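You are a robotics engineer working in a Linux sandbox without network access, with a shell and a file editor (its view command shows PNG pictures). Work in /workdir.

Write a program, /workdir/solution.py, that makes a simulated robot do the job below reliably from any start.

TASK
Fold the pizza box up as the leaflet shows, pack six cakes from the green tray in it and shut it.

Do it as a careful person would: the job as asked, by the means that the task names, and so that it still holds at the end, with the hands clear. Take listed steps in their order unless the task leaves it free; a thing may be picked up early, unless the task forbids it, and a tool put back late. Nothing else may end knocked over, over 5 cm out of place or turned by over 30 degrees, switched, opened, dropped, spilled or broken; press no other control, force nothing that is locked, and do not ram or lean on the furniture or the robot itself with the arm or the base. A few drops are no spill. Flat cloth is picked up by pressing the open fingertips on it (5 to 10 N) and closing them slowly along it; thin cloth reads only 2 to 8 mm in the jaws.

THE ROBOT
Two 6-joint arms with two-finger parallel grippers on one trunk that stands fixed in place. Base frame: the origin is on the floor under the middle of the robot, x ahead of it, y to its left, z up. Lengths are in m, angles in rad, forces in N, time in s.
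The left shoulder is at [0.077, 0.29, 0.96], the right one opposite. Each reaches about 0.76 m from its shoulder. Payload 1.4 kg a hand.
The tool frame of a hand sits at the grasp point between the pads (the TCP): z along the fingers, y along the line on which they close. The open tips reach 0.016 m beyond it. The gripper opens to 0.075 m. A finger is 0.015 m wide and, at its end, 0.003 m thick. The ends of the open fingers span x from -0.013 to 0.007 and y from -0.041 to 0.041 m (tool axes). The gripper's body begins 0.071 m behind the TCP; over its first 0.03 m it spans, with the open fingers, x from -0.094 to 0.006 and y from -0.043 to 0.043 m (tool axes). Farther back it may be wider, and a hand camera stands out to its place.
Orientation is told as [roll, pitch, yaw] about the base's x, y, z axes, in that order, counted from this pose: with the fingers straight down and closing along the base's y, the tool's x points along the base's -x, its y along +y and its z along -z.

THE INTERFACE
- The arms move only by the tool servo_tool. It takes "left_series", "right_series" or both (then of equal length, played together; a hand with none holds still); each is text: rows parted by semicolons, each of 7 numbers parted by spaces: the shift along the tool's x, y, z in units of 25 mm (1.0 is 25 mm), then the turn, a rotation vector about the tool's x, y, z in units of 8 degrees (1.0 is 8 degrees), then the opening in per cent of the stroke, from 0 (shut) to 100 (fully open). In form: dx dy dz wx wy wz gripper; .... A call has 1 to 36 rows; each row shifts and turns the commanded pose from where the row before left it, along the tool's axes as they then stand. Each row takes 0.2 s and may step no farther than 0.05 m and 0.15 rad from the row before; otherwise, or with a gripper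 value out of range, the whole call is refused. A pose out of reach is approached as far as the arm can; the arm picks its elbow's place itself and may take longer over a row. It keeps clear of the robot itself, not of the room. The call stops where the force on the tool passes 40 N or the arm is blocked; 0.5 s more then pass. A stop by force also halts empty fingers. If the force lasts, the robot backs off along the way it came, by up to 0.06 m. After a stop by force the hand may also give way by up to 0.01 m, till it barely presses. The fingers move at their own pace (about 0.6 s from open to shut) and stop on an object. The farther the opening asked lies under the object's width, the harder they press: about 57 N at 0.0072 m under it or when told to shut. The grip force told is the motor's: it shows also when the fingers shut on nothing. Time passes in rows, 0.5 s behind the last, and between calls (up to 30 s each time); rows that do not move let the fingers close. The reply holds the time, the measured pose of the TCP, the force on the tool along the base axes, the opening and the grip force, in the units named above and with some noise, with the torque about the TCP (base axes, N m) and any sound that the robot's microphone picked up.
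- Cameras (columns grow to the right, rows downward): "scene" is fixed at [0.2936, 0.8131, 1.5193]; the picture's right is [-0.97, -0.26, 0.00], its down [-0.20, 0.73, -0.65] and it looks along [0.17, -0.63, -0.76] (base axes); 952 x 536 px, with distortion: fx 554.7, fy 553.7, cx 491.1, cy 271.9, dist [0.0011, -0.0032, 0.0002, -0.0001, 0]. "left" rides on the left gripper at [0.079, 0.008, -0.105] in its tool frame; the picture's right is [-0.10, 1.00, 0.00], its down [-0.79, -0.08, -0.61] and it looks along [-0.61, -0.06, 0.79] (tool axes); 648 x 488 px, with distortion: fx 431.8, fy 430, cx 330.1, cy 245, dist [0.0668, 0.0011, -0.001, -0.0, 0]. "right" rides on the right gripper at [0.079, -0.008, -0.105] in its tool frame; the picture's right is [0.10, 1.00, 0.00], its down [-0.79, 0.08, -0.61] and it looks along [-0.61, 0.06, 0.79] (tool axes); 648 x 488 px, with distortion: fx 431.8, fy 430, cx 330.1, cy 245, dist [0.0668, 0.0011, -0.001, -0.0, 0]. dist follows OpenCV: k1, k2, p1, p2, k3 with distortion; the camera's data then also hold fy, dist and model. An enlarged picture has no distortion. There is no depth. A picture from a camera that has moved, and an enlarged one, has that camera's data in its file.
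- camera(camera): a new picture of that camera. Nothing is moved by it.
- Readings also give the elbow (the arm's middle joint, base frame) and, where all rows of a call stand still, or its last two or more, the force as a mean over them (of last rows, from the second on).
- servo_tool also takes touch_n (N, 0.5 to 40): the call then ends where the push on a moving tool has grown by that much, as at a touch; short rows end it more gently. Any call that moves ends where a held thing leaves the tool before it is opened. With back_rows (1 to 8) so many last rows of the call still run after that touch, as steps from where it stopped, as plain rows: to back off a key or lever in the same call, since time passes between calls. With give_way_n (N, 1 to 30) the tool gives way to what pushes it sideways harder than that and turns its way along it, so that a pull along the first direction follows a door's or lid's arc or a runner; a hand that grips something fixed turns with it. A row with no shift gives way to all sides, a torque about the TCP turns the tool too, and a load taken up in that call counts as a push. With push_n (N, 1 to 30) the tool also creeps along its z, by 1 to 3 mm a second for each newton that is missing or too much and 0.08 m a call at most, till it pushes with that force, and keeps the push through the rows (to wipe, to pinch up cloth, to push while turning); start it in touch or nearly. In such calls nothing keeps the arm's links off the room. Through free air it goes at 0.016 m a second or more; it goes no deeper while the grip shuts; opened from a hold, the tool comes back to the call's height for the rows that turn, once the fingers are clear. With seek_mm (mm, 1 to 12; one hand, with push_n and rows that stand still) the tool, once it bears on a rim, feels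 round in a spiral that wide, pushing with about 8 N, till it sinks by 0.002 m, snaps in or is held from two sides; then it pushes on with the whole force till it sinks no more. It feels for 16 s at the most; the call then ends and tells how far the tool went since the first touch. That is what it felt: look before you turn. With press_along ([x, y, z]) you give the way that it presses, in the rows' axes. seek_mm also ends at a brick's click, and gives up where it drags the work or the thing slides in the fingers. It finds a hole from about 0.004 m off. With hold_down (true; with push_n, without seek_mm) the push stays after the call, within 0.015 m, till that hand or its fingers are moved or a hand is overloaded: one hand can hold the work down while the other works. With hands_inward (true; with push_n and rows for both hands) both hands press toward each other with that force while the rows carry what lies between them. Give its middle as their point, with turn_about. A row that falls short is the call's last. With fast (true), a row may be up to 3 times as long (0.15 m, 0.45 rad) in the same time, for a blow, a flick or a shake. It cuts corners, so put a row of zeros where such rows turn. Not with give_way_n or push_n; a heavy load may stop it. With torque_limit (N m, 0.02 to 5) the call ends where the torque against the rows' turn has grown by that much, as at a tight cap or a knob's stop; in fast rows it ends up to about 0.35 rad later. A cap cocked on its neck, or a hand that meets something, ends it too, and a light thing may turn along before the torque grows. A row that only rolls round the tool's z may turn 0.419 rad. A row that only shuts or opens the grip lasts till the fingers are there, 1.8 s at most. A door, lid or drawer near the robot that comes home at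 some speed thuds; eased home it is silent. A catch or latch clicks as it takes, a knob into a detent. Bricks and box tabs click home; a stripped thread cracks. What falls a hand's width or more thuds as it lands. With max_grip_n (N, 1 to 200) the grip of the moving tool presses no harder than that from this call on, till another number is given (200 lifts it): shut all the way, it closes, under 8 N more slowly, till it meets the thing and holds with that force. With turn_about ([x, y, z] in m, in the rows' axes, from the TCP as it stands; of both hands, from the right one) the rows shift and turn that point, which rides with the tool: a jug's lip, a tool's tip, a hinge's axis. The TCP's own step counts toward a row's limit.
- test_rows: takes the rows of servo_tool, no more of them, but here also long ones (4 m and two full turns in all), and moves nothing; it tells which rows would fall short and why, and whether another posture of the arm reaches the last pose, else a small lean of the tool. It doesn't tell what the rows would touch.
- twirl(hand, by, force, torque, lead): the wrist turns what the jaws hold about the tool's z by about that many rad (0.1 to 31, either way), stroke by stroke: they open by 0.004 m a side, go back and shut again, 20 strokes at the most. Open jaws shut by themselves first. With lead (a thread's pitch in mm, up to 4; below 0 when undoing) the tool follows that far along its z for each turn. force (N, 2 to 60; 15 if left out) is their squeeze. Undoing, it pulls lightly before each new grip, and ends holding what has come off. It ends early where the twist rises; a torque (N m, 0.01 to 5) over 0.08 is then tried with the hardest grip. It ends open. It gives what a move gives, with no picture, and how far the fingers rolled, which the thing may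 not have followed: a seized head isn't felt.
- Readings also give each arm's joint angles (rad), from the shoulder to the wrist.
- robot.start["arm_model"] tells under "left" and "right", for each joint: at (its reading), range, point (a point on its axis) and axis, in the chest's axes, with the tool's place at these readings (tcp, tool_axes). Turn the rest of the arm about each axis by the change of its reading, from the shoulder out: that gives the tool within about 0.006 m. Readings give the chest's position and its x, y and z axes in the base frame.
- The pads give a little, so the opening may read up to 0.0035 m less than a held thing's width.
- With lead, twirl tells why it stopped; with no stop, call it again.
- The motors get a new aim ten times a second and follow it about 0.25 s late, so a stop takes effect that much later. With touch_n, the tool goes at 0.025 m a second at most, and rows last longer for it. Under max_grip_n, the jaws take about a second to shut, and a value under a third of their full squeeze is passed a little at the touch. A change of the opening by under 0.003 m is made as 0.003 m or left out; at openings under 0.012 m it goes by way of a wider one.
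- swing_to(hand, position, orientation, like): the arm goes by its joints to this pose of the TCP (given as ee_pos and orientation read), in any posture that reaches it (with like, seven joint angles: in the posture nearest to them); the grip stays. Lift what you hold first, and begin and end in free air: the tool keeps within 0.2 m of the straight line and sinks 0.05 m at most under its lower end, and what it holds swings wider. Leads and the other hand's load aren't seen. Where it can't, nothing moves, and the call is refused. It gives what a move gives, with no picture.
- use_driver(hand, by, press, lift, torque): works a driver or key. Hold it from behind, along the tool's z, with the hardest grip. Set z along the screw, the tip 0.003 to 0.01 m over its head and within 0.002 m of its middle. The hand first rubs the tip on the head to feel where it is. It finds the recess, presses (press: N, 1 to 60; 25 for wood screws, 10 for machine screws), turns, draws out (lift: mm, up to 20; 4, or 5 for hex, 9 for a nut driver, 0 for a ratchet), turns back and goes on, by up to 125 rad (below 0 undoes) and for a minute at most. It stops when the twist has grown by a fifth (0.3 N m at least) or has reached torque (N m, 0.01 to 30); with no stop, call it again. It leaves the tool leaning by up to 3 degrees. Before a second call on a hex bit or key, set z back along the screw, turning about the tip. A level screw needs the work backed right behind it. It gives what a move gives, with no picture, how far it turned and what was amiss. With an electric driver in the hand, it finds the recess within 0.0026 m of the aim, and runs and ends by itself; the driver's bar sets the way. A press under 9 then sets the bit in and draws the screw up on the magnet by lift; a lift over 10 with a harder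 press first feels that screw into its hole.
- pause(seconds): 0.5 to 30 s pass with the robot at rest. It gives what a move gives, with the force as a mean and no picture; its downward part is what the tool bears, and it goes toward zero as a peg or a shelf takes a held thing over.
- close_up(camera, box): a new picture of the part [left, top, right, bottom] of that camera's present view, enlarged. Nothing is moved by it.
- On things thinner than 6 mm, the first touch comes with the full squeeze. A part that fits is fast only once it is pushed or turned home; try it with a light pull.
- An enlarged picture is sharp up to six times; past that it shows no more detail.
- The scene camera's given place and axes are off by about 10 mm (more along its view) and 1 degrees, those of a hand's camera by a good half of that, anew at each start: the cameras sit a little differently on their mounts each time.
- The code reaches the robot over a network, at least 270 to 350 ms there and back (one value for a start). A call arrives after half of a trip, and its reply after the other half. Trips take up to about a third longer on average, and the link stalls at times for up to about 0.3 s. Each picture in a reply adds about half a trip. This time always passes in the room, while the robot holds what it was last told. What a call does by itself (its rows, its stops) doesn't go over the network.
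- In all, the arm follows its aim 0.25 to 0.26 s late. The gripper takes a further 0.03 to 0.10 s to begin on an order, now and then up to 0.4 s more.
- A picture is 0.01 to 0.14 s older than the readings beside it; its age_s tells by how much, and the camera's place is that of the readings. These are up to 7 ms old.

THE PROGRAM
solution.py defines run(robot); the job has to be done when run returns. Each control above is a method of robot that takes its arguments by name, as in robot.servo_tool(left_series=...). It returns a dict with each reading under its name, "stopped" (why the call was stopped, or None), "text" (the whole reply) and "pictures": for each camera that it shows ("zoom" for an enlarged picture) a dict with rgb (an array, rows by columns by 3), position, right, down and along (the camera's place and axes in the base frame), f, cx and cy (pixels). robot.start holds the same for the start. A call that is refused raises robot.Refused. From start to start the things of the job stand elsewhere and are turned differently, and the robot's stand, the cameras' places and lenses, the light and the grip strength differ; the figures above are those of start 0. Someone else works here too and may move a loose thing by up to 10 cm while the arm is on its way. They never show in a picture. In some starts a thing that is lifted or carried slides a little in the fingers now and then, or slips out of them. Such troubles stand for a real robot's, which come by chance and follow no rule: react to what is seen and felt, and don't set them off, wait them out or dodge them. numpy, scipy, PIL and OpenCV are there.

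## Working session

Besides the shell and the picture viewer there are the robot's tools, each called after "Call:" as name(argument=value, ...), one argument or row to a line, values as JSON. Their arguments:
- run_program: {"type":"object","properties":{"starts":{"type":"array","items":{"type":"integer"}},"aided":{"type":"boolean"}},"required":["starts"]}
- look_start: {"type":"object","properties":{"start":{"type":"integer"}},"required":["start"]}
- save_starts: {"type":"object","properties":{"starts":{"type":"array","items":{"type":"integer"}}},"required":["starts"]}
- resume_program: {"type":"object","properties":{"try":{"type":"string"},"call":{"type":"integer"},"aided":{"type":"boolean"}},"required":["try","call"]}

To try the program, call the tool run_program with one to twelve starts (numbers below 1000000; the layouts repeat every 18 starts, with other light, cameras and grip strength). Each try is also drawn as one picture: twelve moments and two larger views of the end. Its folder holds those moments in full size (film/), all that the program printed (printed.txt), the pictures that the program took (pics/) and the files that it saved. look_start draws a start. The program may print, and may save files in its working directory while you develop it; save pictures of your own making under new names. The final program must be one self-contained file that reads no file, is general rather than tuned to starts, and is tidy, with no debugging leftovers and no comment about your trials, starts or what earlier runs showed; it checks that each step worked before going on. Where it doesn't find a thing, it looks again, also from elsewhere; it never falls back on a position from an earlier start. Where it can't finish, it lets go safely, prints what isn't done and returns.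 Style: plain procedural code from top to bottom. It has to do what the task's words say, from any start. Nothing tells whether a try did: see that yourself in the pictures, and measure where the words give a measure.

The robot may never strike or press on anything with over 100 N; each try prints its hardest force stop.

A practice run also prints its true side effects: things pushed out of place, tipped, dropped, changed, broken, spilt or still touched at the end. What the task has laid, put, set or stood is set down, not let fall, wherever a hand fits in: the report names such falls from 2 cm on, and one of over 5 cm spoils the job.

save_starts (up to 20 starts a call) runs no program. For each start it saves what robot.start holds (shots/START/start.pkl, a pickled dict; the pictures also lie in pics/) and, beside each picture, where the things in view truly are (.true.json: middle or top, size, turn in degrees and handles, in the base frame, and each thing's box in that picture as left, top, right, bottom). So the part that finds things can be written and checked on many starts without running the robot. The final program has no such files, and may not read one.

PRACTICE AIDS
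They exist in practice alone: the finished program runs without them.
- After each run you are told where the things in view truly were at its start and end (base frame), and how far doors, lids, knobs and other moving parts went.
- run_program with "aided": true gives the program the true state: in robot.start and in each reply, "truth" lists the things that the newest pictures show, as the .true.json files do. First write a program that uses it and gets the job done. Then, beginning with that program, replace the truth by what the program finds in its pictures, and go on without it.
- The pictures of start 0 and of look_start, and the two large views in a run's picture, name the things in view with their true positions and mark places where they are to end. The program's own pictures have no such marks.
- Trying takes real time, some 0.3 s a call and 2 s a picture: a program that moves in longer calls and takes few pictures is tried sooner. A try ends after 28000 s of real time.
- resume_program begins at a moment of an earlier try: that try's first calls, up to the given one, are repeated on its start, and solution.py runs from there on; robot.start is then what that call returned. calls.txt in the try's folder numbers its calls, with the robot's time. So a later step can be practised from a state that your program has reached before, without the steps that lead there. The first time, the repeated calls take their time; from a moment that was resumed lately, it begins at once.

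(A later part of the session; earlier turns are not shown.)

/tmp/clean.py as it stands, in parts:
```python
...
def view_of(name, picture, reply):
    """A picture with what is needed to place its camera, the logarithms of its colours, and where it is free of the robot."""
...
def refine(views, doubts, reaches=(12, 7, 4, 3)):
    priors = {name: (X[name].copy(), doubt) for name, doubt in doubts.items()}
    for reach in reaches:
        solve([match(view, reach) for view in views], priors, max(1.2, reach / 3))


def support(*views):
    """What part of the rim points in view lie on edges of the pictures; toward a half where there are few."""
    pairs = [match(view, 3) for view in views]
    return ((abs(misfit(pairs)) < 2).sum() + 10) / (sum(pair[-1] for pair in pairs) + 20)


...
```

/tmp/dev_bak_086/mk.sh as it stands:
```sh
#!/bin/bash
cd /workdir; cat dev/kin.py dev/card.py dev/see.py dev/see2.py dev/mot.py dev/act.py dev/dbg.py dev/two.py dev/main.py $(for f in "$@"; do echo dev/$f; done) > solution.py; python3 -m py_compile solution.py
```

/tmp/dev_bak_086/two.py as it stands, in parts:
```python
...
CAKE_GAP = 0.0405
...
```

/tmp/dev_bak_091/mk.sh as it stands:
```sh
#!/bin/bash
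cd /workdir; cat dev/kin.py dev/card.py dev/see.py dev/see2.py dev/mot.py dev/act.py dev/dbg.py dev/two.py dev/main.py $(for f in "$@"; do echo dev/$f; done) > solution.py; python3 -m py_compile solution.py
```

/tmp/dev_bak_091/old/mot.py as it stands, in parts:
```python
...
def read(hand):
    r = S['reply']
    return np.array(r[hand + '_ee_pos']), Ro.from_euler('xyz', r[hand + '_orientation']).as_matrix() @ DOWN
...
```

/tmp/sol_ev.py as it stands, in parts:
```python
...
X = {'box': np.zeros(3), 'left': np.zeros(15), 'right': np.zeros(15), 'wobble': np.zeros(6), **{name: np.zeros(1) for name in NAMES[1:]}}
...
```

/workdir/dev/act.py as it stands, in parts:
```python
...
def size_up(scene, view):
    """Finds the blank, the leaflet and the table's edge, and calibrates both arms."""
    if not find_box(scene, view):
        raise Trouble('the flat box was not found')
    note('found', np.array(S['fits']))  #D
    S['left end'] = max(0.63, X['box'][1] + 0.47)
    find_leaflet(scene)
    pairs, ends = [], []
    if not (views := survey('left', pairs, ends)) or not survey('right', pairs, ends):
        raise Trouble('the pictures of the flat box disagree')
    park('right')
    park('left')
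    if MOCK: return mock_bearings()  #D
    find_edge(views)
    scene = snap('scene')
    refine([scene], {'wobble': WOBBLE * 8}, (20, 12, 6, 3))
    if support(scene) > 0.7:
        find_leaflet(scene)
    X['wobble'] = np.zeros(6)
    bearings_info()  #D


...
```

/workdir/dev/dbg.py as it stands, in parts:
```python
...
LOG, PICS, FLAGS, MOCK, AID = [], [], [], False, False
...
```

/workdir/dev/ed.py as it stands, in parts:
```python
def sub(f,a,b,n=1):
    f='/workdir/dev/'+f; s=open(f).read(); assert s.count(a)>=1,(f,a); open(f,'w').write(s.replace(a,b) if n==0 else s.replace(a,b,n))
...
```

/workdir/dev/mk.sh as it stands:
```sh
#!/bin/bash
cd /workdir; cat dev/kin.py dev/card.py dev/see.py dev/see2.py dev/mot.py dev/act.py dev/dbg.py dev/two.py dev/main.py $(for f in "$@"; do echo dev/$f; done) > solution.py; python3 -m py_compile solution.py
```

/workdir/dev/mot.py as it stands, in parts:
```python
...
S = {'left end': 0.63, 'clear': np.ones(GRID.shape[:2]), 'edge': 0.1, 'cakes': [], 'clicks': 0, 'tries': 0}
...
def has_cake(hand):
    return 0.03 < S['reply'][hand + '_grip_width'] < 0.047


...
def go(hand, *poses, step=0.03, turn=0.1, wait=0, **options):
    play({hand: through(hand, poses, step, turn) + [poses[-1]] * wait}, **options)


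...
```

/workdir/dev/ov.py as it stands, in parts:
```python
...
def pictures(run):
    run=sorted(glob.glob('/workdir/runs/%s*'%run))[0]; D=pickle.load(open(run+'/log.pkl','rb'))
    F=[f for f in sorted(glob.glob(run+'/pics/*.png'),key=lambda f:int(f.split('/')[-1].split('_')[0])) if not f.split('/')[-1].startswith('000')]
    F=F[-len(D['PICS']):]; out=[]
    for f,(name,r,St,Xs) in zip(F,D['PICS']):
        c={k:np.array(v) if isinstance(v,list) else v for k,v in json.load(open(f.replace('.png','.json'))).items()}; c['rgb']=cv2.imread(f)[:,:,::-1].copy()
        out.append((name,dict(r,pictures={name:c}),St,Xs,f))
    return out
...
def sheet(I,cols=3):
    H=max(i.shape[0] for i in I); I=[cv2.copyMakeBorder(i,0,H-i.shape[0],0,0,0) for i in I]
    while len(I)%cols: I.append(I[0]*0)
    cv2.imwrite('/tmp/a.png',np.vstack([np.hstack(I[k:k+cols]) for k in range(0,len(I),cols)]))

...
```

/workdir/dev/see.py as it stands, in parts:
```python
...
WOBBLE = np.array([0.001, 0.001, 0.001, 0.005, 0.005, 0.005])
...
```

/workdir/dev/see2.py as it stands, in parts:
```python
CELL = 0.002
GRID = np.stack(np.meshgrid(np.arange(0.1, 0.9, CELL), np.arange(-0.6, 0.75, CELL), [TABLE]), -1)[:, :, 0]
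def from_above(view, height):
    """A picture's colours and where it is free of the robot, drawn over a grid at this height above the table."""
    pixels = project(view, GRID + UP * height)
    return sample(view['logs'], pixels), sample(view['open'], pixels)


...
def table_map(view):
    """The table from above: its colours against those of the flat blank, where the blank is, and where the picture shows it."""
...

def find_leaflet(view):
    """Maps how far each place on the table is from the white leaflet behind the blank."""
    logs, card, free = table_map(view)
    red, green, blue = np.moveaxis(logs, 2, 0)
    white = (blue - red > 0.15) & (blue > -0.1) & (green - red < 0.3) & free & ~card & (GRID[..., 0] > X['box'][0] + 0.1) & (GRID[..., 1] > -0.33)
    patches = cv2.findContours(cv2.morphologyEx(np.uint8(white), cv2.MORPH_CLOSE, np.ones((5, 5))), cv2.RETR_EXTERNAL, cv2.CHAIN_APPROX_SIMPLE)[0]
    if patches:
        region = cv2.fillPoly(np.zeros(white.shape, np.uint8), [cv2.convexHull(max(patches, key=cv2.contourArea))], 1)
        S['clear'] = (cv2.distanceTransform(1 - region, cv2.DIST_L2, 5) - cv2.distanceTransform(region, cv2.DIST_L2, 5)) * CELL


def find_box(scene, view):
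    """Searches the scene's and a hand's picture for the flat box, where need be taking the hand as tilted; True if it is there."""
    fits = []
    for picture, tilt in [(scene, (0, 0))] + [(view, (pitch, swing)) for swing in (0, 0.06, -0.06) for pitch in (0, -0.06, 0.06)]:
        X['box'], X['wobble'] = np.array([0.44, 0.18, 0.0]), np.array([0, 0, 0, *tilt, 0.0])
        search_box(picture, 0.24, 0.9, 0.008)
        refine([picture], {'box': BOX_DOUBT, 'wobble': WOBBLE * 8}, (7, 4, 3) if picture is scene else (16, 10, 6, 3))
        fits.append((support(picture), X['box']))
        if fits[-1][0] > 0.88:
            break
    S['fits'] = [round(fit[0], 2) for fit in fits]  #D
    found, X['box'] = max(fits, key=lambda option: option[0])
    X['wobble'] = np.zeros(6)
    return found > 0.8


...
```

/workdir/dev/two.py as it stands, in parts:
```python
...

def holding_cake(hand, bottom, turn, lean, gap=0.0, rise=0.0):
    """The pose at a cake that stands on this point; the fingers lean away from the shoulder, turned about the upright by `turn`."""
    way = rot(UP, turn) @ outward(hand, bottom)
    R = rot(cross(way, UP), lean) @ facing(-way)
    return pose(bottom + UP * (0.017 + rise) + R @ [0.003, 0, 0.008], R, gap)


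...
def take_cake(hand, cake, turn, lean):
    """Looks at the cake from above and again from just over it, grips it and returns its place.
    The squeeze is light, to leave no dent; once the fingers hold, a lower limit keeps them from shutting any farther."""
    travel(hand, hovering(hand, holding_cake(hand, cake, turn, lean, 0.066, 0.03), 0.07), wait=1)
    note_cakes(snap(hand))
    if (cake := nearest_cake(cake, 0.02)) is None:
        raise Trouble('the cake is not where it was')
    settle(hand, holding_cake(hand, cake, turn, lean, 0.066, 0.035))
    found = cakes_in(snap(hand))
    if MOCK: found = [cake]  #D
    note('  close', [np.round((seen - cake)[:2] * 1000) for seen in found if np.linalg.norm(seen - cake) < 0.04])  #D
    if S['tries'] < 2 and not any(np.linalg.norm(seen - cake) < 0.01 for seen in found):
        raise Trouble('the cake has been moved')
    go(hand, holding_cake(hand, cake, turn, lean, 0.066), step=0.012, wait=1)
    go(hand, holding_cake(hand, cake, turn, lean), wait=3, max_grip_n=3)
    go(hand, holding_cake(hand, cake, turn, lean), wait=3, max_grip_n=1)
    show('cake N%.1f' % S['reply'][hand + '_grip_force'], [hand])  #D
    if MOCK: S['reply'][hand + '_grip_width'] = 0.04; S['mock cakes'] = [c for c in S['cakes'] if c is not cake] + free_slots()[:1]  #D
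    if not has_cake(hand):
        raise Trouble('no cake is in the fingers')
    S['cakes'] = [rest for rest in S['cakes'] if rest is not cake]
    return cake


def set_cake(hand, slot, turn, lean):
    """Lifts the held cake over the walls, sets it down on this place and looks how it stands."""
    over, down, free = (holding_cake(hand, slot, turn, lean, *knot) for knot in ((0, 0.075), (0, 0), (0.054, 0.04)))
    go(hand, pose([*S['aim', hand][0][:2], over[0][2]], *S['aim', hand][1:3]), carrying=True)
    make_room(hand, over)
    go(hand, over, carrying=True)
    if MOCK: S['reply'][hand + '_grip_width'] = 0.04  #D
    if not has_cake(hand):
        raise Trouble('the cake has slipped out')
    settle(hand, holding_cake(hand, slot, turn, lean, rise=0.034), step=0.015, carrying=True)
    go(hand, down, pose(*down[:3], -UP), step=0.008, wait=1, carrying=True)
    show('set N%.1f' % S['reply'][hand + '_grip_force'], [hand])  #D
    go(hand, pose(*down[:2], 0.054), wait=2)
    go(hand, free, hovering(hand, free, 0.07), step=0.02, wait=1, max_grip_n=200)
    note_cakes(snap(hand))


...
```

```bash
cd /workdir; for d in runs/092_*; do echo $d; grep -E "^V|NOT FOUND" $d/dbg.txt | cut -c1-220; done; head -14 runs/092_start133/dbg.txt | cut -c1-200
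```

```text
runs/092_start109
V2/0 @[ 539. -206.] |3.2s 41.4/2.1 41.4/1.2 41.4/1.6 |3.5s 39.3/2.5 39.3/3.6 39.3/3.2 |3.5s 38.4/4.5 38.4/4.5 38.4/4.1
V3/38 @[ 616. -210.] |3.0s 38.6/3.9 38.6/3.1 38.6/2.9 |3.0s 39.3/2.6 39.3/2.8 39.3/2.7 |2.8s 40.0/1.8 40.0/1.9 40.0/2.2
V2/37 @[ 615. -127.] |3.0s 40.7/2.2 40.7/2.1 37.7/0.1 |4.8s 36.8/4.3 36.8/4.1 36.8/4.4 |3.1s 39.6/2.5 39.6/2.2 39.6/2.7
V2/0 @[ 540. -126.] |3.0s 40.3/2.8 40.3/2.6 40.3/2.4 |3.0s 40.0/2.1 40.0/2.9 40.0/2.8 |2.8s 41.4/1.3 41.4/1.4 41.4/1.3
V3/38 @[ 462. -208.] |3.2s 38.6/3.3 38.6/3.4 37.0/5.7 |3.0s 39.8/2.1 39.8/2.8 39.8/2.9 |3.4s 38.9/3.4 38.9/3.2 38.9/3.2
V2/37 @[ 461. -125.] |2.8s 41.4/2.2 41.4/1.8 41.4/1.4 |3.0s 40.0/2.7 40.0/2.5 40.0/2.5 |2.8s 41.6/1.8 41.6/1.9 41.6/1.9
runs/092_start120
V2/0 @[ 470. -273.] |3.2s 41.3/2.5 41.3/1.9 41.3/1.4 |3.3s 40.2/2.0 40.2/2.5 40.2/2.1 |3.4s 37.8/4.7 37.8/5.1 37.8/4.3
V3/38 @[ 530. -217.] |3.1s 40.6/1.9 40.6/2.1 40.6/1.8 |3.1s 39.8/2.2 39.8/2.5 39.8/2.5 |3.0s 38.6/3.5 38.6/3.4 38.6/3.3
V2/37 @[ 418. -212.] |3.0s 40.2/2.8 40.2/2.0 40.2/2.7 |3.0s 39.8/2.2 39.8/2.6 39.8/2.9 |3.6s 37.8/4.4 37.8/4.5 37.8/5.1
V2/0 @[ 478. -158.] |3.1s 40.6/2.4 40.6/2.3 40.6/2.7 |3.1s 40.2/2.9 40.2/2.9 40.2/2.8 |2.9s 41.3/1.8 41.3/1.8 41.3/1.6
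V3/38 @[ 367. -153.] |3.2s 38.6/0.1 38.6/0.2 38.6/0.0 |3.4s 37.4/0.1 37.4/0.1 37.4/0.0 |3.3s 36.7/0.1 36.7/0.1 36.7/0.0
V2/37 @[ 426. -101.] |3.1s 41.0/1.8 41.0/1.8 41.0/1.4 |3.1s 39.4/2.9 39.4/3.3 39.4/2.6 |2.9s 39.4/2.7 39.4/3.1 39.4/3.3
runs/092_start123
V2/0 @[ 549. -148.] |3.1s 40.5/2.0 40.5/2.4 40.5/2.3 |3.5s 38.5/3.9 38.5/4.5 38.5/4.5 |3.5s 38.5/4.4 38.5/4.0 38.5/4.5
V3/38 @[ 465. -131.] |3.0s 39.2/3.1 39.2/3.1 39.2/3.4 |3.0s 39.8/3.0 39.8/1.6 39.8/2.4 |3.1s 38.7/3.0 38.9/3.6 38.9/3.1
V2/37 @[555. -69.] |3.0s 40.5/1.8 40.5/1.9 40.5/2.5 |3.0s 40.0/2.2 40.0/2.2 40.0/2.5 |3.5s 41.8/1.4 40.9/1.1 41.1/2.1
V2/0 @[480. -54.] |3.0s 40.5/2.1 40.5/2.3 40.5/2.0 |3.0s 40.0/3.0 40.0/2.5 40.0/2.7 |3.0s 39.6/2.3 39.8/2.7 39.8/2.6
V3/38 @[569.   8.] |3.0s 40.5/2.3 40.5/2.6 40.3/1.9 |3.0s 40.0/2.6 40.0/2.7 40.0/2.2 |3.0s 39.6/2.9 39.8/3.1 39.8/3.2
V2/37 @[492.  23.] |3.0s 40.3/3.0 40.5/2.6 40.5/2.7 |3.6s 38.9/3.7 38.9/3.9 38.9/3.4 |2.8s 41.4/2.2 41.4/2.1 41.4/1.4
runs/092_start133
NOT FOUND six cakes were not found [[458.0, -115.0, 743.0], [402.0, -60.0, 743.0], [459.0, -228.0, 743.0], [403.0, -173.0, 743.0], [346.0, -118.0, 743.0]]
runs/092_start137
V3/38 @[ 320. -173.] |3.1s 40.8/2.2 40.8/2.8 40.8/2.5 |3.1s 39.2/3.0 39.2/3.4 39.2/3.1 |3.1s 39.2/3.0 39.2/3.3 39.2/3.5
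V2/37 @[ 391. -148.] |3.1s 40.8/1.8 40.8/2.4 40.8/2.2 |3.1s 39.6/3.5 39.6/2.9 39.6/3.1 |2.9s 40.8/2.1 40.8/1.6 40.8/2.4
V2/0 @[291. -96.] |3.1s 40.4/2.0 40.8/2.4 40.8/2.1 |3.6s 38.4/4.1 38.4/4.3 38.4/3.9 |2.9s 41.2/1.3 41.2/1.5 41.2/1.7
V3/38 @[364. -73.] |3.2s 40.8/2.2 40.8/2.5 40.8/2.1 |3.2s 39.2/3.1 39.6/3.0 39.6/3.9 |3.1s 39.2/2.7 39.2/3.2 39.2/3.6
V2/37 @[437. -47.] |3.1s 40.8/1.9 40.8/2.3 40.8/1.5 |3.1s 39.6/2.7 39.6/2.9 39.6/2.6 |3.0s 40.8/2.0 40.8/2.1 40.8/1.9
V2/0 @[ 464. -120.] |2.9s 41.2/1.7 41.2/2.1 41.2/1.4 |3.1s 40.0/2.6 40.0/2.7 40.0/2.9 |3.5s 38.0/4.2 38.4/4.7 38.4/4.5
runs/092_start141
V3/38 @[ 550. -148.] |3.0s 40.7/2.5 40.7/2.4 40.7/2.3 |3.0s 39.3/2.7 39.5/2.9 39.3/3.8 |3.1s 39.3/3.0 39.3/2.9 39.3/3.2
V2/37 @[ 465. -130.] |3.1s 40.9/2.0 40.9/1.6 40.9/2.2 |3.1s 39.3/2.7 39.3/2.8 39.3/2.7 |3.5s 38.0/4.0 38.0/5.0 38.0/4.6
V2/0 @[556. -68.] |3.8s 37.6/4.7 37.6/4.8 37.6/4.4 |3.1s 39.3/2.7 39.3/2.7 39.3/2.8 |3.0s 39.9/2.3 39.9/2.3 39.9/1.7
V3/38 @[478. -54.] |3.2s 39.0/3.3 39.0/3.5 39.0/3.4 |3.2s 39.7/2.0 39.7/2.7 39.7/2.6 |3.5s 37.6/5.8 37.4/5.5 37.4/5.2
V2/37 @[568.   8.] |3.0s 40.1/2.3 40.1/2.6 40.1/2.7 |3.6s 39.0/3.7 39.0/3.1 39.0/3.8 |2.9s 41.4/1.5 41.4/1.7 41.4/1.9
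V2/0 @[491.  23.] |3.0s 40.9/2.0 40.9/2.5 40.9/2.5 |3.5s 38.6/4.2 38.6/3.6 38.8/3.7 |2.9s 41.0/1.6 41.0/1.5 41.0/2.0
found [0.94]
calibrated left 8 8 1.0 [  0. -10.   6. -27. -30.   0.   0.   0.   4.  -4.  -5.  -6.  -7.   2.  17.]
calibrated right 7 7 0.99 [-21.  37. -18.  36.  57.  25.   6.  -5.   7.   3.   2.   2.  -7.  11.  -3.]
bearings box [413. 201.  -1.] edge 0.180 gauge [-4.  4.  0.]
  cakes 5 of 6 [(5, -3), (5, -3), (4, -3), (4, -3), (4, -2)] in []
  cakes 5 of 6 [(5, -2), (4, -2), (3, -3), (4, -2), (3, -2)] in []
  cakes 4 of 6 [(6, 1), (5, 1), (7, 1), (5, 2)] in []
  cakes 4 of 6 [(3, -6), (3, -6), (3, -7), (2, -7)] in []
  cakes 2 of 6 [(3, -1), (3, -3)] in []
  cakes 4 of 6 [(4, -5), (5, -5), (4, -4), (4, -4)] in []
  cakes 2 of 6 [(5, 1), (4, 1)] in []
NOT FOUND six cakes were not found [[458.0, -115.0, 743.0], [402.0, -60.0, 743.0], [459.0, -228.0, 743.0], [403.0, -173.0, 743.0], [346.0, -118.0, 743.0]]
```

```bash
cd /workdir && cat > /tmp/lf.py <<'EOF'
exec(open('/workdir/dev/ov.py').read())
I=[]
for run in sys.argv[1:]:
  P=pictures(run)
  name,r,St,Xs,f=[p for p in P if p[0]=='scene'][0]
  X.update(Xs); S.update(St); X['wobble']=np.zeros(6)
  v=view_of('scene',r['pictures']['scene'],r); refine([v], {'wobble': WOBBLE * 8}, (20, 12, 6, 3))
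  S['clear']=np.ones(GRID.shape[:2]); find_leaflet(v)
  logs,card,free=table_map(v); red, green, blue = np.moveaxis(logs, 2, 0)
  white = (blue - red > 0.15) & (blue > -0.1) & (green - red < 0.3) & free & ~card & (GRID[..., 0] > X['box'][0] + 0.1) & (GRID[..., 1] > -0.33)
  im=np.uint8(np.clip(np.exp(from_above(v,0)[0])[...,::-1],0,255)); im[white]=im[white]*0.5+np.array([0,0,120]); im[abs(S['clear'])<0.003]=(255,0,0); im[abs(S['clear']-0.015)<0.001]=(255,255,0)
  I.append(np.ascontiguousarray(im.transpose(1,0,2)[::-1,::-1]))
sheet(I,2)
EOF
python3 /tmp/lf.py 092_start133 092_start120 092_start123 092_start109; grep -n "S\['clear'\]" dev/{mot,act,two,main,see2}.py | cut -c1-220; grep -n "def off_room" -A14 dev/mot.py
```

```text
dev/mot.py:181:    leaflet = sample(S['clear'], (balls[None, :-8, :2] - GRID[0, 0, :2]) / CELL)[0] + 0.25 * (z - TABLE)
dev/see2.py:26:    score = (ring_mean(orange, 0, 2) - pale - 2 * spread + 0.27 * disc) * (ring_mean(free, 0, 7) > 0.95) * (S['clear'] > 0.015) * (GRID[..., 1] > -0.48)
dev/see2.py:52:        S['clear'] = (cv2.distanceTransform(1 - region, cv2.DIST_L2, 5) - cv2.distanceTransform(region, cv2.DIST_L2, 5)) * CELL
175:def off_room(balls):
176-    """The room that the balls leave to the trunk and the arms' mounts on it, which the robot keeps even its fingers well off,
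177-    to the left end of the work place and to the leaflet, which leans back."""
178-    x, y, z, radius = np.minimum(balls[:-8], [9, 9, 9, 0.036]).T
179-    trunk = np.linalg.norm(np.maximum([x - 0.164, abs(y) - 0.43, z - 0.86], 0), axis=0)
180-    mounts = np.linalg.norm([x - 0.06, abs(y) - 0.3, np.maximum(z - 0.96, 0)], axis=0) - 0.064
181-    leaflet = sample(S['clear'], (balls[None, :-8, :2] - GRID[0, 0, :2]) / CELL)[0] + 0.25 * (z - TABLE)
182-    return min((np.minimum(trunk, mounts) - np.maximum(radius, 0.02 * (radius > 0))).min(), (np.minimum(leaflet, S['left end'] - y) - radius).min())
183-
184-
185-def taken(hand, aim):
186-    """The balls of an arm at this pose, together with those of the pose that it is sent to for it."""
187-    return np.vstack([claimed(hand, aim), spheres(hand, aim)])
188-
189-
```

View /tmp/a.png

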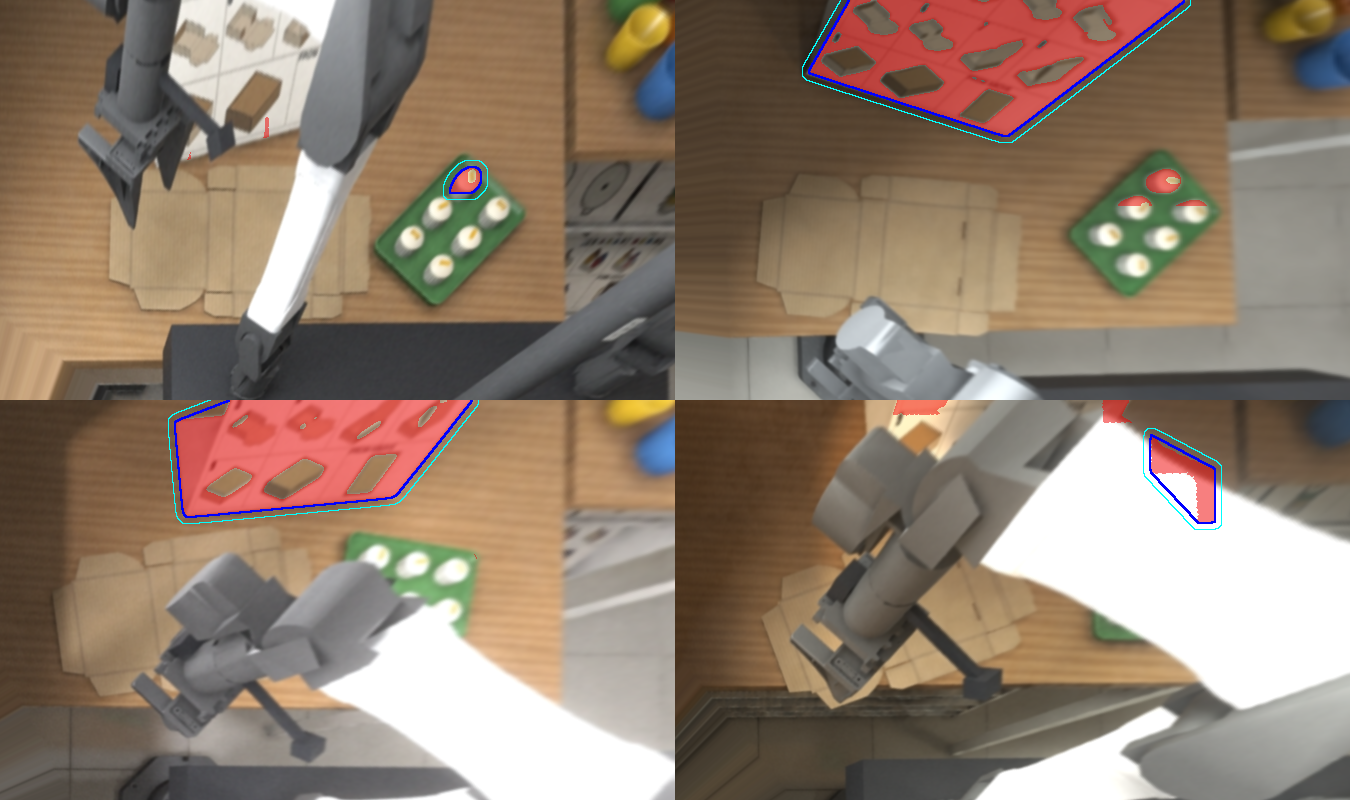

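```bash
cd /workdir && cat > /tmp/e41.py <<'EOF'
exec(open('/workdir/dev/ed.py').read())
s=open('/workdir/dev/see2.py').read()
a=s.index('def find_leaflet'); b=s.index('def find_box')
s=s[:a]+'''def find_leaflet(*views):
    """Maps how far each place on the table is from the white leaflet behind the blank; False if no picture shows enough of it."""
    patches = []
    for logs, card, free in map(table_map, views):
        red, green, blue = np.moveaxis(logs, 2, 0)
        white = (blue - red > 0.15) & (blue > -0.1) & (green - red < 0.3) & free & ~card & (GRID[..., 0] > X['box'][0] + 0.1) & (GRID[..., 1] > -0.33)
        patches += cv2.findContours(cv2.morphologyEx(np.uint8(white), cv2.MORPH_CLOSE, np.ones((5, 5))), cv2.RETR_EXTERNAL, cv2.CHAIN_APPROX_SIMPLE)[0]
    S['areas'] = max(map(cv2.contourArea, patches), default=0) * CELL ** 2  #D
    if not (patches := [patch for patch in patches if cv2.contourArea(patch) * CELL ** 2 > 0.015]):
        return False
    region = cv2.fillPoly(np.zeros(GRID.shape[:2], np.uint8), [cv2.convexHull(max(patches, key=cv2.contourArea))], 1)
    S['clear'] = (cv2.distanceTransform(1 - region, cv2.DIST_L2, 5) - cv2.distanceTransform(region, cv2.DIST_L2, 5)) * CELL
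    return True


'''+s[b:]
open('/workdir/dev/see2.py','w').write(s)
sub('act.py',"""    if support(scene) > 0.7:
        find_leaflet(scene)
    X['wobble'] = np.zeros(6)
""","""    mapped = support(scene) > 0.7 and find_leaflet(scene)
    X['wobble'] = np.zeros(6)
    if not mapped:
        find_leaflet(*views)
""")
sub('mot.py',"""    return 0.03 < S['reply'][hand + '_grip_width'] < 0.047
""","""    \"\"\"A cake shows in the grip force, or by keeping the fingers wider than they are told.\"\"\"
    width, force = S['reply'][hand + '_grip_width'], S['reply'][hand + '_grip_force']
    return 0.03 < width < 0.047 and force + 300 * (width - CAKE_GAP) > 1.3
""")
sub('mot.py',"FLEX = ","CAKE_GAP = 0.0375\nFLEX = ")
sub('two.py',"def holding_cake(hand, bottom, turn, lean, gap=0.0, rise=0.0):","def holding_cake(hand, bottom, turn, lean, gap=CAKE_GAP, rise=0.0):")
sub('two.py',"((0, 0.075), (0, 0), (0.054, 0.04))","((CAKE_GAP, 0.075), (CAKE_GAP, 0), (0.054, 0.04))")
sub('two.py',"""    go(hand, holding_cake(hand, cake, turn, lean), wait=3, max_grip_n=3)
    go(hand, holding_cake(hand, cake, turn, lean), wait=3, max_grip_n=1)
""","""    go(hand, holding_cake(hand, cake, turn, lean), wait=3, max_grip_n=2)
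    go(hand, holding_cake(hand, cake, turn, lean), wait=1)
""")
sub('two.py',"The squeeze is light, to leave no dent; once the fingers hold, a lower limit keeps them from shutting any farther.","To leave no dent, the squeeze is light, and the fingers are never told to shut much farther than the cake gives.")
sub('two.py',"if MOCK: S['reply'][hand + '_grip_width'] = 0.04;","if MOCK: S['reply'][hand + '_grip_width'] = 0.044;")
sub('two.py',"if MOCK: S['reply'][hand + '_grip_width'] = 0.04  #D","if MOCK: S['reply'][hand + '_grip_width'] = 0.044  #D")
EOF
python3 /tmp/e41.py && sh dev/mk.sh && cat > /tmp/lf.py <<'EOF'
exec(open('/workdir/dev/ov.py').read())
I=[]
for run in sys.argv[1:]:
  P=pictures(run); k=[i for i,p in enumerate(P) if p[0]=='scene'][0]
  name,r,St,Xs,f=P[k]
  X.update(Xs); S.update(St); X['wobble']=np.zeros(6)
  v=view_of('scene',r['pictures']['scene'],r); refine([v], {'wobble': WOBBLE * 8}, (20, 12, 6, 3))
  S['clear']=np.ones(GRID.shape[:2]); a=find_leaflet(v); A=S['areas']; sup=support(v)
  im=np.uint8(np.clip(np.exp(from_above(v,0)[0])[...,::-1],0,255)); im[abs(S['clear'])<0.004]=(255,0,0)
  X['wobble']=np.zeros(6); V=[view_of('left',p[1]['pictures']['left'],p[1]) for p in P[:k] if p[0]=='left']
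  S['clear']=np.ones(GRID.shape[:2]); b=find_leaflet(*V); im[abs(S['clear'])<0.004]=(0,0,255)
  print(run,'%.2f'%sup,a,'%.3f'%A,b,'%.3f'%S['areas'],flush=True)
  im=np.ascontiguousarray(im.transpose(1,0,2)[::-1,::-1])[:320,:600]; im=cv2.resize(im,(400,213),interpolation=cv2.INTER_AREA); cv2.putText(im,run,(5,205),0,.55,(255,255,0),2); I.append(im)
sheet(I,4)
EOF
time python3 /tmp/lf.py 092_start133 092_start137 092_start141 $(ls runs | grep ^089) 086_start$(ls runs | grep ^086 | head -1 | sed 's/.*start//')
```

```text
092_start133 0.95 False 0.002 True 0.058
092_start137 0.92 True 0.123 True 0.059
092_start141 0.96 True 0.099 True 0.044
089_start108 0.96 True 0.103 True 0.018
089_start109 0.88 False 0.008 True 0.020
089_start110 0.97 True 0.107 True 0.021
089_start112 0.91 True 0.066 True 0.020
089_start113 0.94 False 0.012 True 0.025
089_start116 0.89 True 0.153 True 0.036
089_start117 0.97 True 0.087 True 0.030
089_start119 0.93 True 0.084 True 0.049
089_start120 0.95 True 0.118 True 0.018
089_start122 0.82 True 0.162 True 0.043
089_start123 0.93 True 0.103 True 0.042
089_start125 0.50 True 0.199 True 0.045
086_start105 0.90 True 0.090 True 0.035
real	1m4.642s
user	0m59.275s
sys	0m1.142s
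```

View /tmp/a.png

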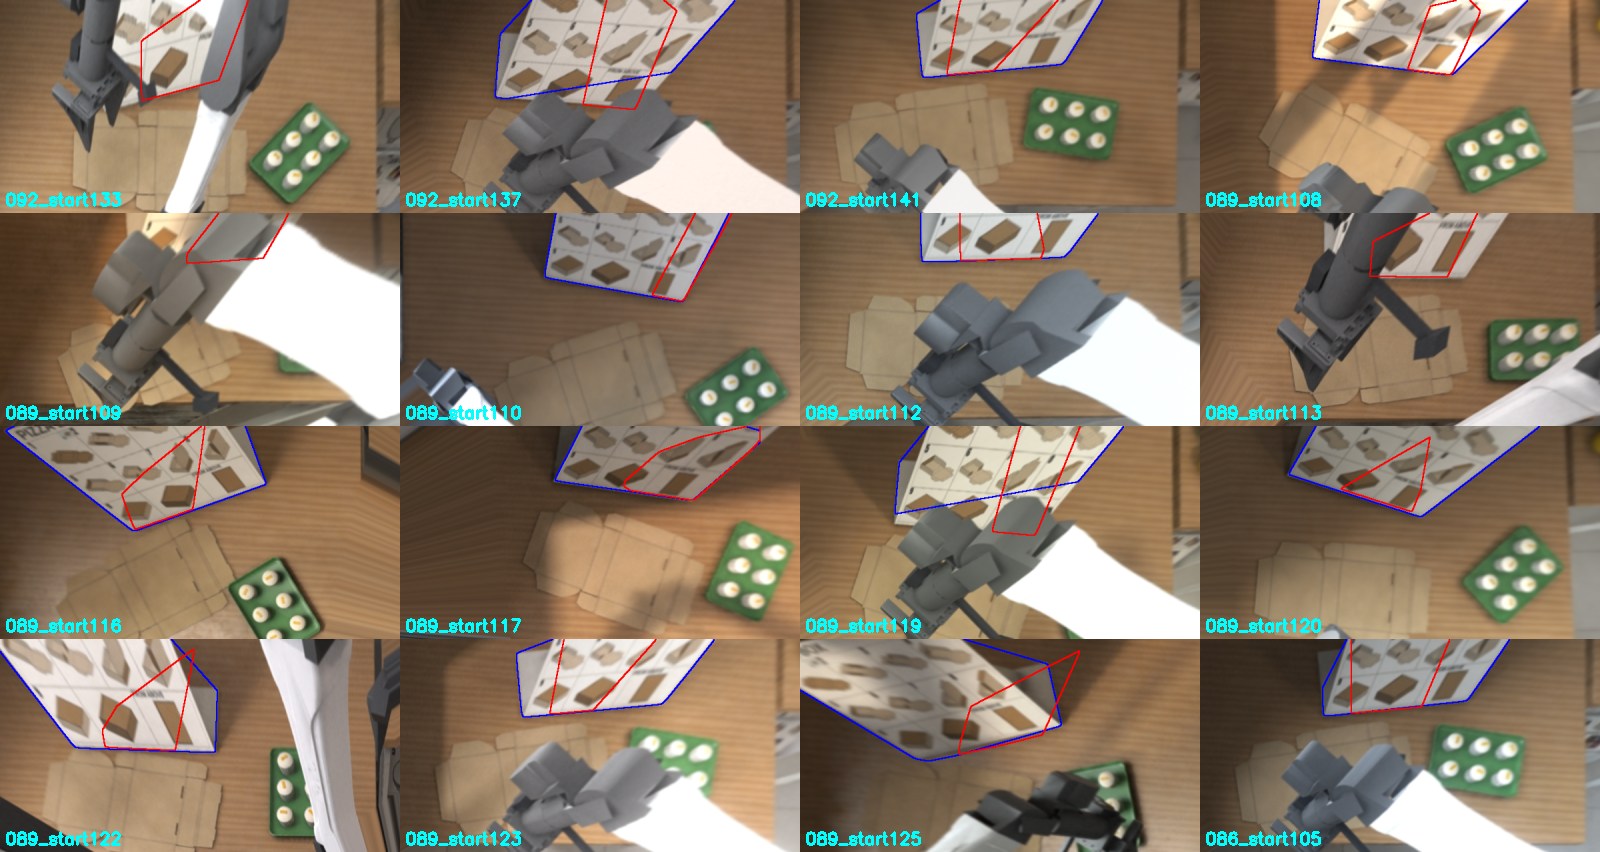

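```bash
cd /workdir && cat > /tmp/e42.py <<'EOF'
s=open('/workdir/dev/see2.py').read()
a=s.index('def find_leaflet'); b=s.index('def find_box')
s=s[:a]+'''def find_leaflet(*views):
    """Maps how far each place on the table is from the white leaflet behind the blank; False if the pictures show too little of it."""
    white = np.zeros(GRID.shape[:2], np.uint8)
    for logs, card, free in map(table_map, views):
        red, green, blue = np.moveaxis(logs, 2, 0)
        white |= (blue - red > 0.15) & (blue > -0.1) & (green - red < 0.3) & free & ~card & (GRID[..., 0] > X['box'][0] + 0.1) & (GRID[..., 1] > -0.33)
    patches = cv2.findContours(cv2.morphologyEx(white, cv2.MORPH_CLOSE, np.ones((5, 5))), cv2.RETR_EXTERNAL, cv2.CHAIN_APPROX_SIMPLE)[0]
    S['areas'] = max(map(cv2.contourArea, patches), default=0) * CELL ** 2  #D
    if max(map(cv2.contourArea, patches), default=0) * CELL ** 2 < 0.02:
        return False
    region = cv2.fillPoly(np.zeros_like(white), [cv2.convexHull(max(patches, key=cv2.contourArea))], 1)
    S['clear'] = (cv2.distanceTransform(1 - region, cv2.DIST_L2, 5) - cv2.distanceTransform(region, cv2.DIST_L2, 5)) * CELL
    return True


'''+s[b:]
open('/workdir/dev/see2.py','w').write(s)
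EOF
python3 /tmp/e42.py && sh dev/mk.sh && python3 /tmp/lf.py 092_start133 092_start137 092_start141 089_start{109,113,116,122,125}
```

```text
092_start133 0.95 False 0.002 True 0.141
092_start137 0.92 True 0.123 True 0.073
092_start141 0.96 True 0.099 True 0.092
089_start109 0.88 False 0.008 True 0.040
089_start113 0.94 False 0.012 True 0.075
089_start116 0.89 True 0.153 True 0.087
089_start122 0.82 True 0.162 True 0.128
089_start125 0.50 True 0.199 True 0.102
```

View /tmp/a.png

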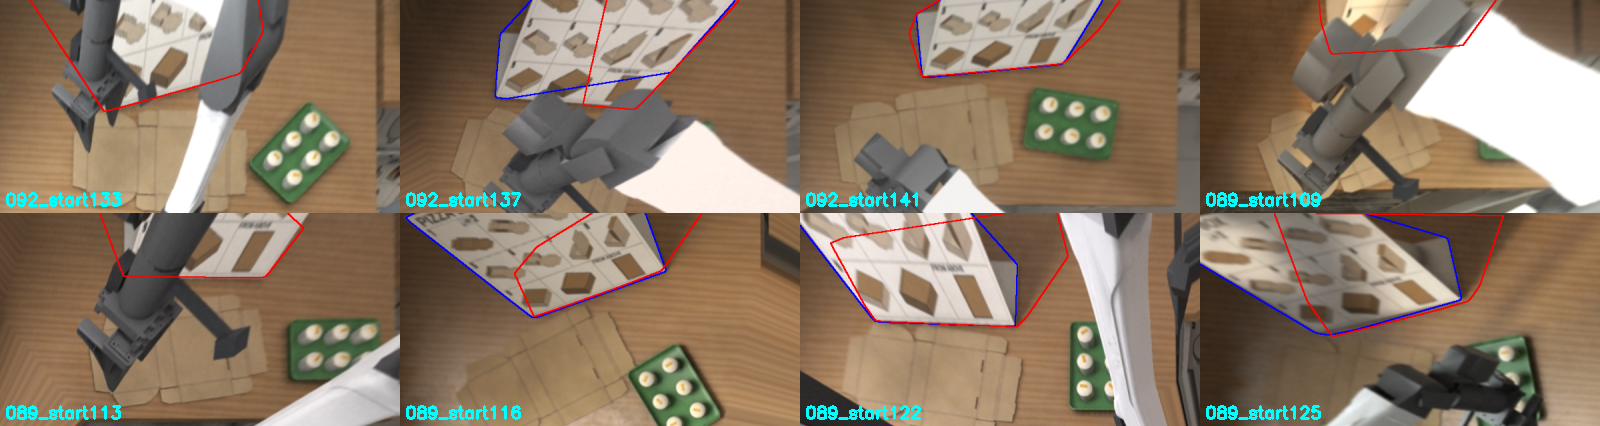

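```bash
cd /workdir && python3 dev/final.py | tail -4 | head -3; python3 -m py_compile solution.py; diff /tmp/sol_091.py solution.py | grep '^>' | cut -c1-150 | tail -16; python3 - <<'EOF'
import cv2,glob,numpy as np
I=[]
for k in 129,130,132,134,136,137,139,140,141,142,143:
    d=f'/workdir/runs/091_start{k}/pics/'
    F=sorted(glob.glob(d+'*.png'),key=lambda f:int(f.split('/')[-1].split('_')[0]))[-2:]
    for f in F:
        im=cv2.imread(f)[:330,60:600]; im=np.clip(im*np.clip(120/np.median(im),0.8,2.5),0,255).astype(np.uint8); im=cv2.resize(im,(320,196),interpolation=cv2.INTER_AREA); cv2.putText(im,str(k),(5,18),0,.55,(255,255,0),2); I.append(im)
while len(I)%6: I.append(I[0]*0)
cv2.imwrite('/tmp/a.png',np.vstack([np.hstack(I[k:k+6]) for k in range(0,len(I),6)]))
EOF
```

```text
undefined []
unused ['_', 'end', 'run']
2000 lines, longest 182
>         return False
>     region = cv2.fillPoly(np.zeros_like(white), [cv2.convexHull(max(patches, key=cv2.contourArea))], 1)
>     S['clear'] = (cv2.distanceTransform(1 - region, cv2.DIST_L2, 5) - cv2.distanceTransform(region, cv2.DIST_L2, 5)) * CELL
>     return True
> CAKE_GAP = 0.0375
>     """A cake shows in the grip force, or by keeping the fingers wider than they are told."""
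>     width, force = S['reply'][hand + '_grip_width'], S['reply'][hand + '_grip_force']
>     return 0.03 < width < 0.047 and force + 300 * (width - CAKE_GAP) > 1.3
>     mapped = support(scene) > 0.7 and find_leaflet(scene)
>     if not mapped:
>         find_leaflet(*views)
> def holding_cake(hand, bottom, turn, lean, gap=CAKE_GAP, rise=0.0):
>     To leave no dent, the squeeze is light, and the fingers are never told to shut much farther than the cake gives."""
>     go(hand, holding_cake(hand, cake, turn, lean), wait=3, max_grip_n=2)
>     go(hand, holding_cake(hand, cake, turn, lean), wait=1)
>     over, down, free = (holding_cake(hand, slot, turn, lean, *knot) for knot in ((CAKE_GAP, 0.075), (CAKE_GAP, 0), (0.054, 0.04)))
```

View /tmp/a.png

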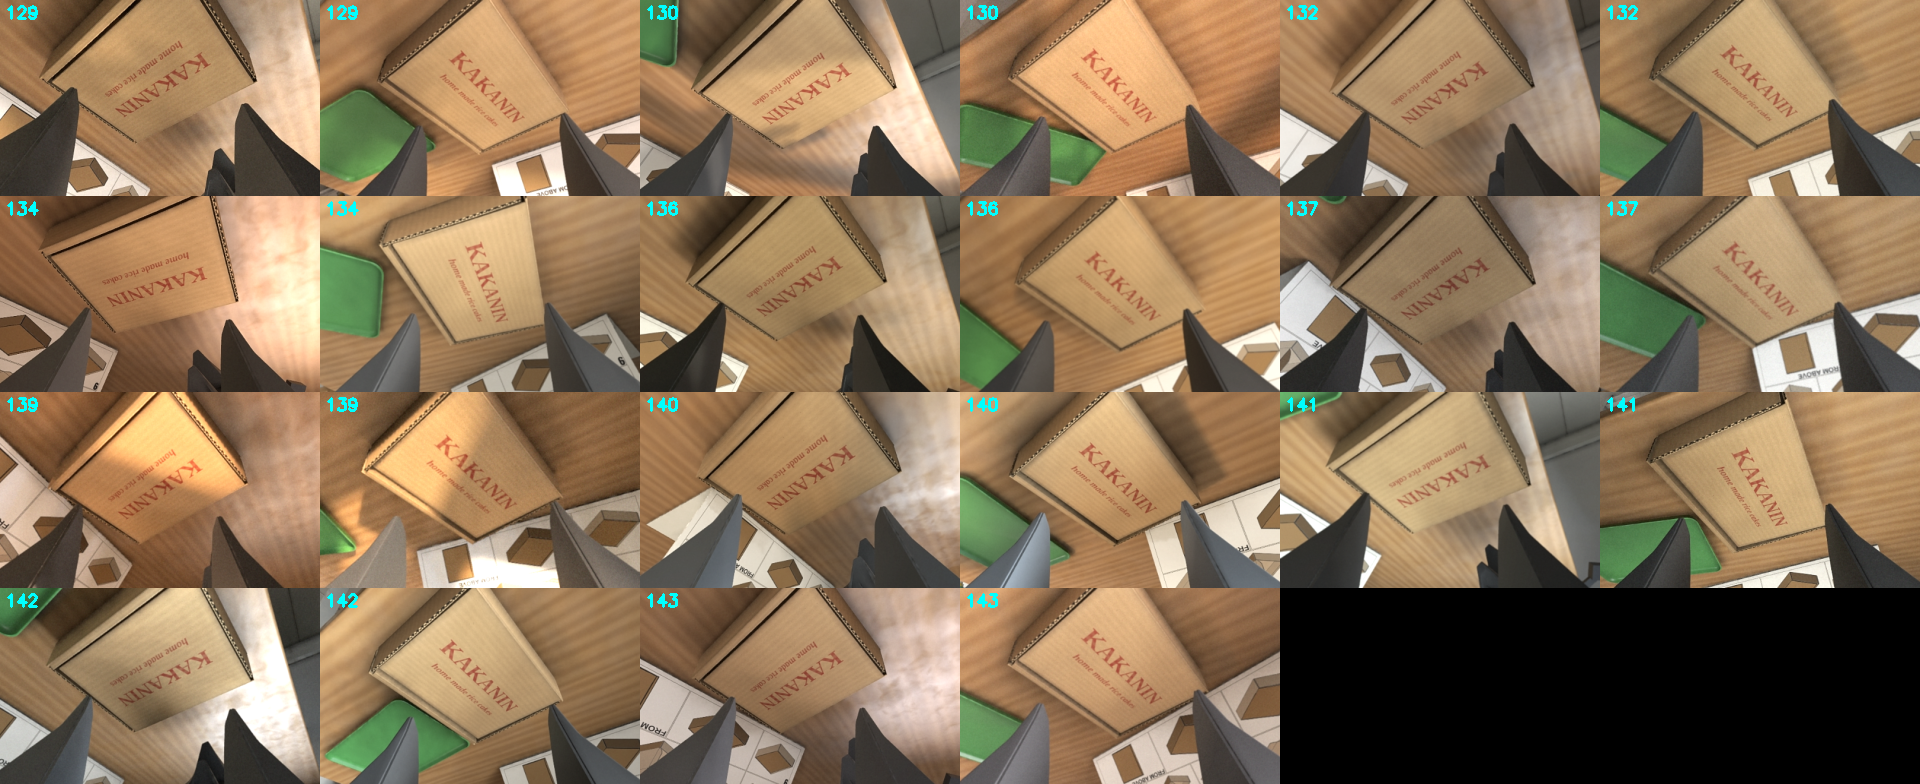

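```bash
cd /workdir && grep -n "#" solution.py | cut -c1-170; grep -n -i -E "MOCK|debug|note\(|truth|\btrial|earlier run|/workdir|pickle" solution.py; grep -n "^for " -A3 solution.py | cut -c1-140; head -14 solution.py; cp solution.py /tmp/sol_093.py
```

```text
16:# ---- The arms ----
77:# ---- The blank ----
134:# What is estimated from pictures: the box's place (x, y, turn), its hinge angles (degrees), each arm's errors
135:# (joint offsets, shift of its base, its camera's seat) and the wobble of one view.
176:# ---- Finding the box and the arms' errors in pictures ----
476:# ---- Finding the cakes, the leaflet and the table's edge ----
557:# ---- Moving the soft arms ----
559:# The robot's last reply, what each hand was last told, and what is known of the work place.
751:# ---- Travelling and looking ----
961:# ---- Folding, packing and shutting ----
1831:# ---- The job ----
"""Folds the pizza box as the leaflet shows, packs six cakes in it and shuts it.

The program keeps a model of the blank (its place and the angle of each crease) and fits it to the hand cameras' pictures. The same
pictures calibrate the soft arms. Each step is planned on that model, done with one hand while the other holds the card, then looked
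at, and repeated if it has not worked. "Near" and "far" tell the box's sides as seen from the robot.
"""
import itertools
import re
import numpy as np
import cv2
from scipy.optimize import least_squares
from scipy.spatial.distance import cdist
from scipy.spatial.transform import Rotation
```

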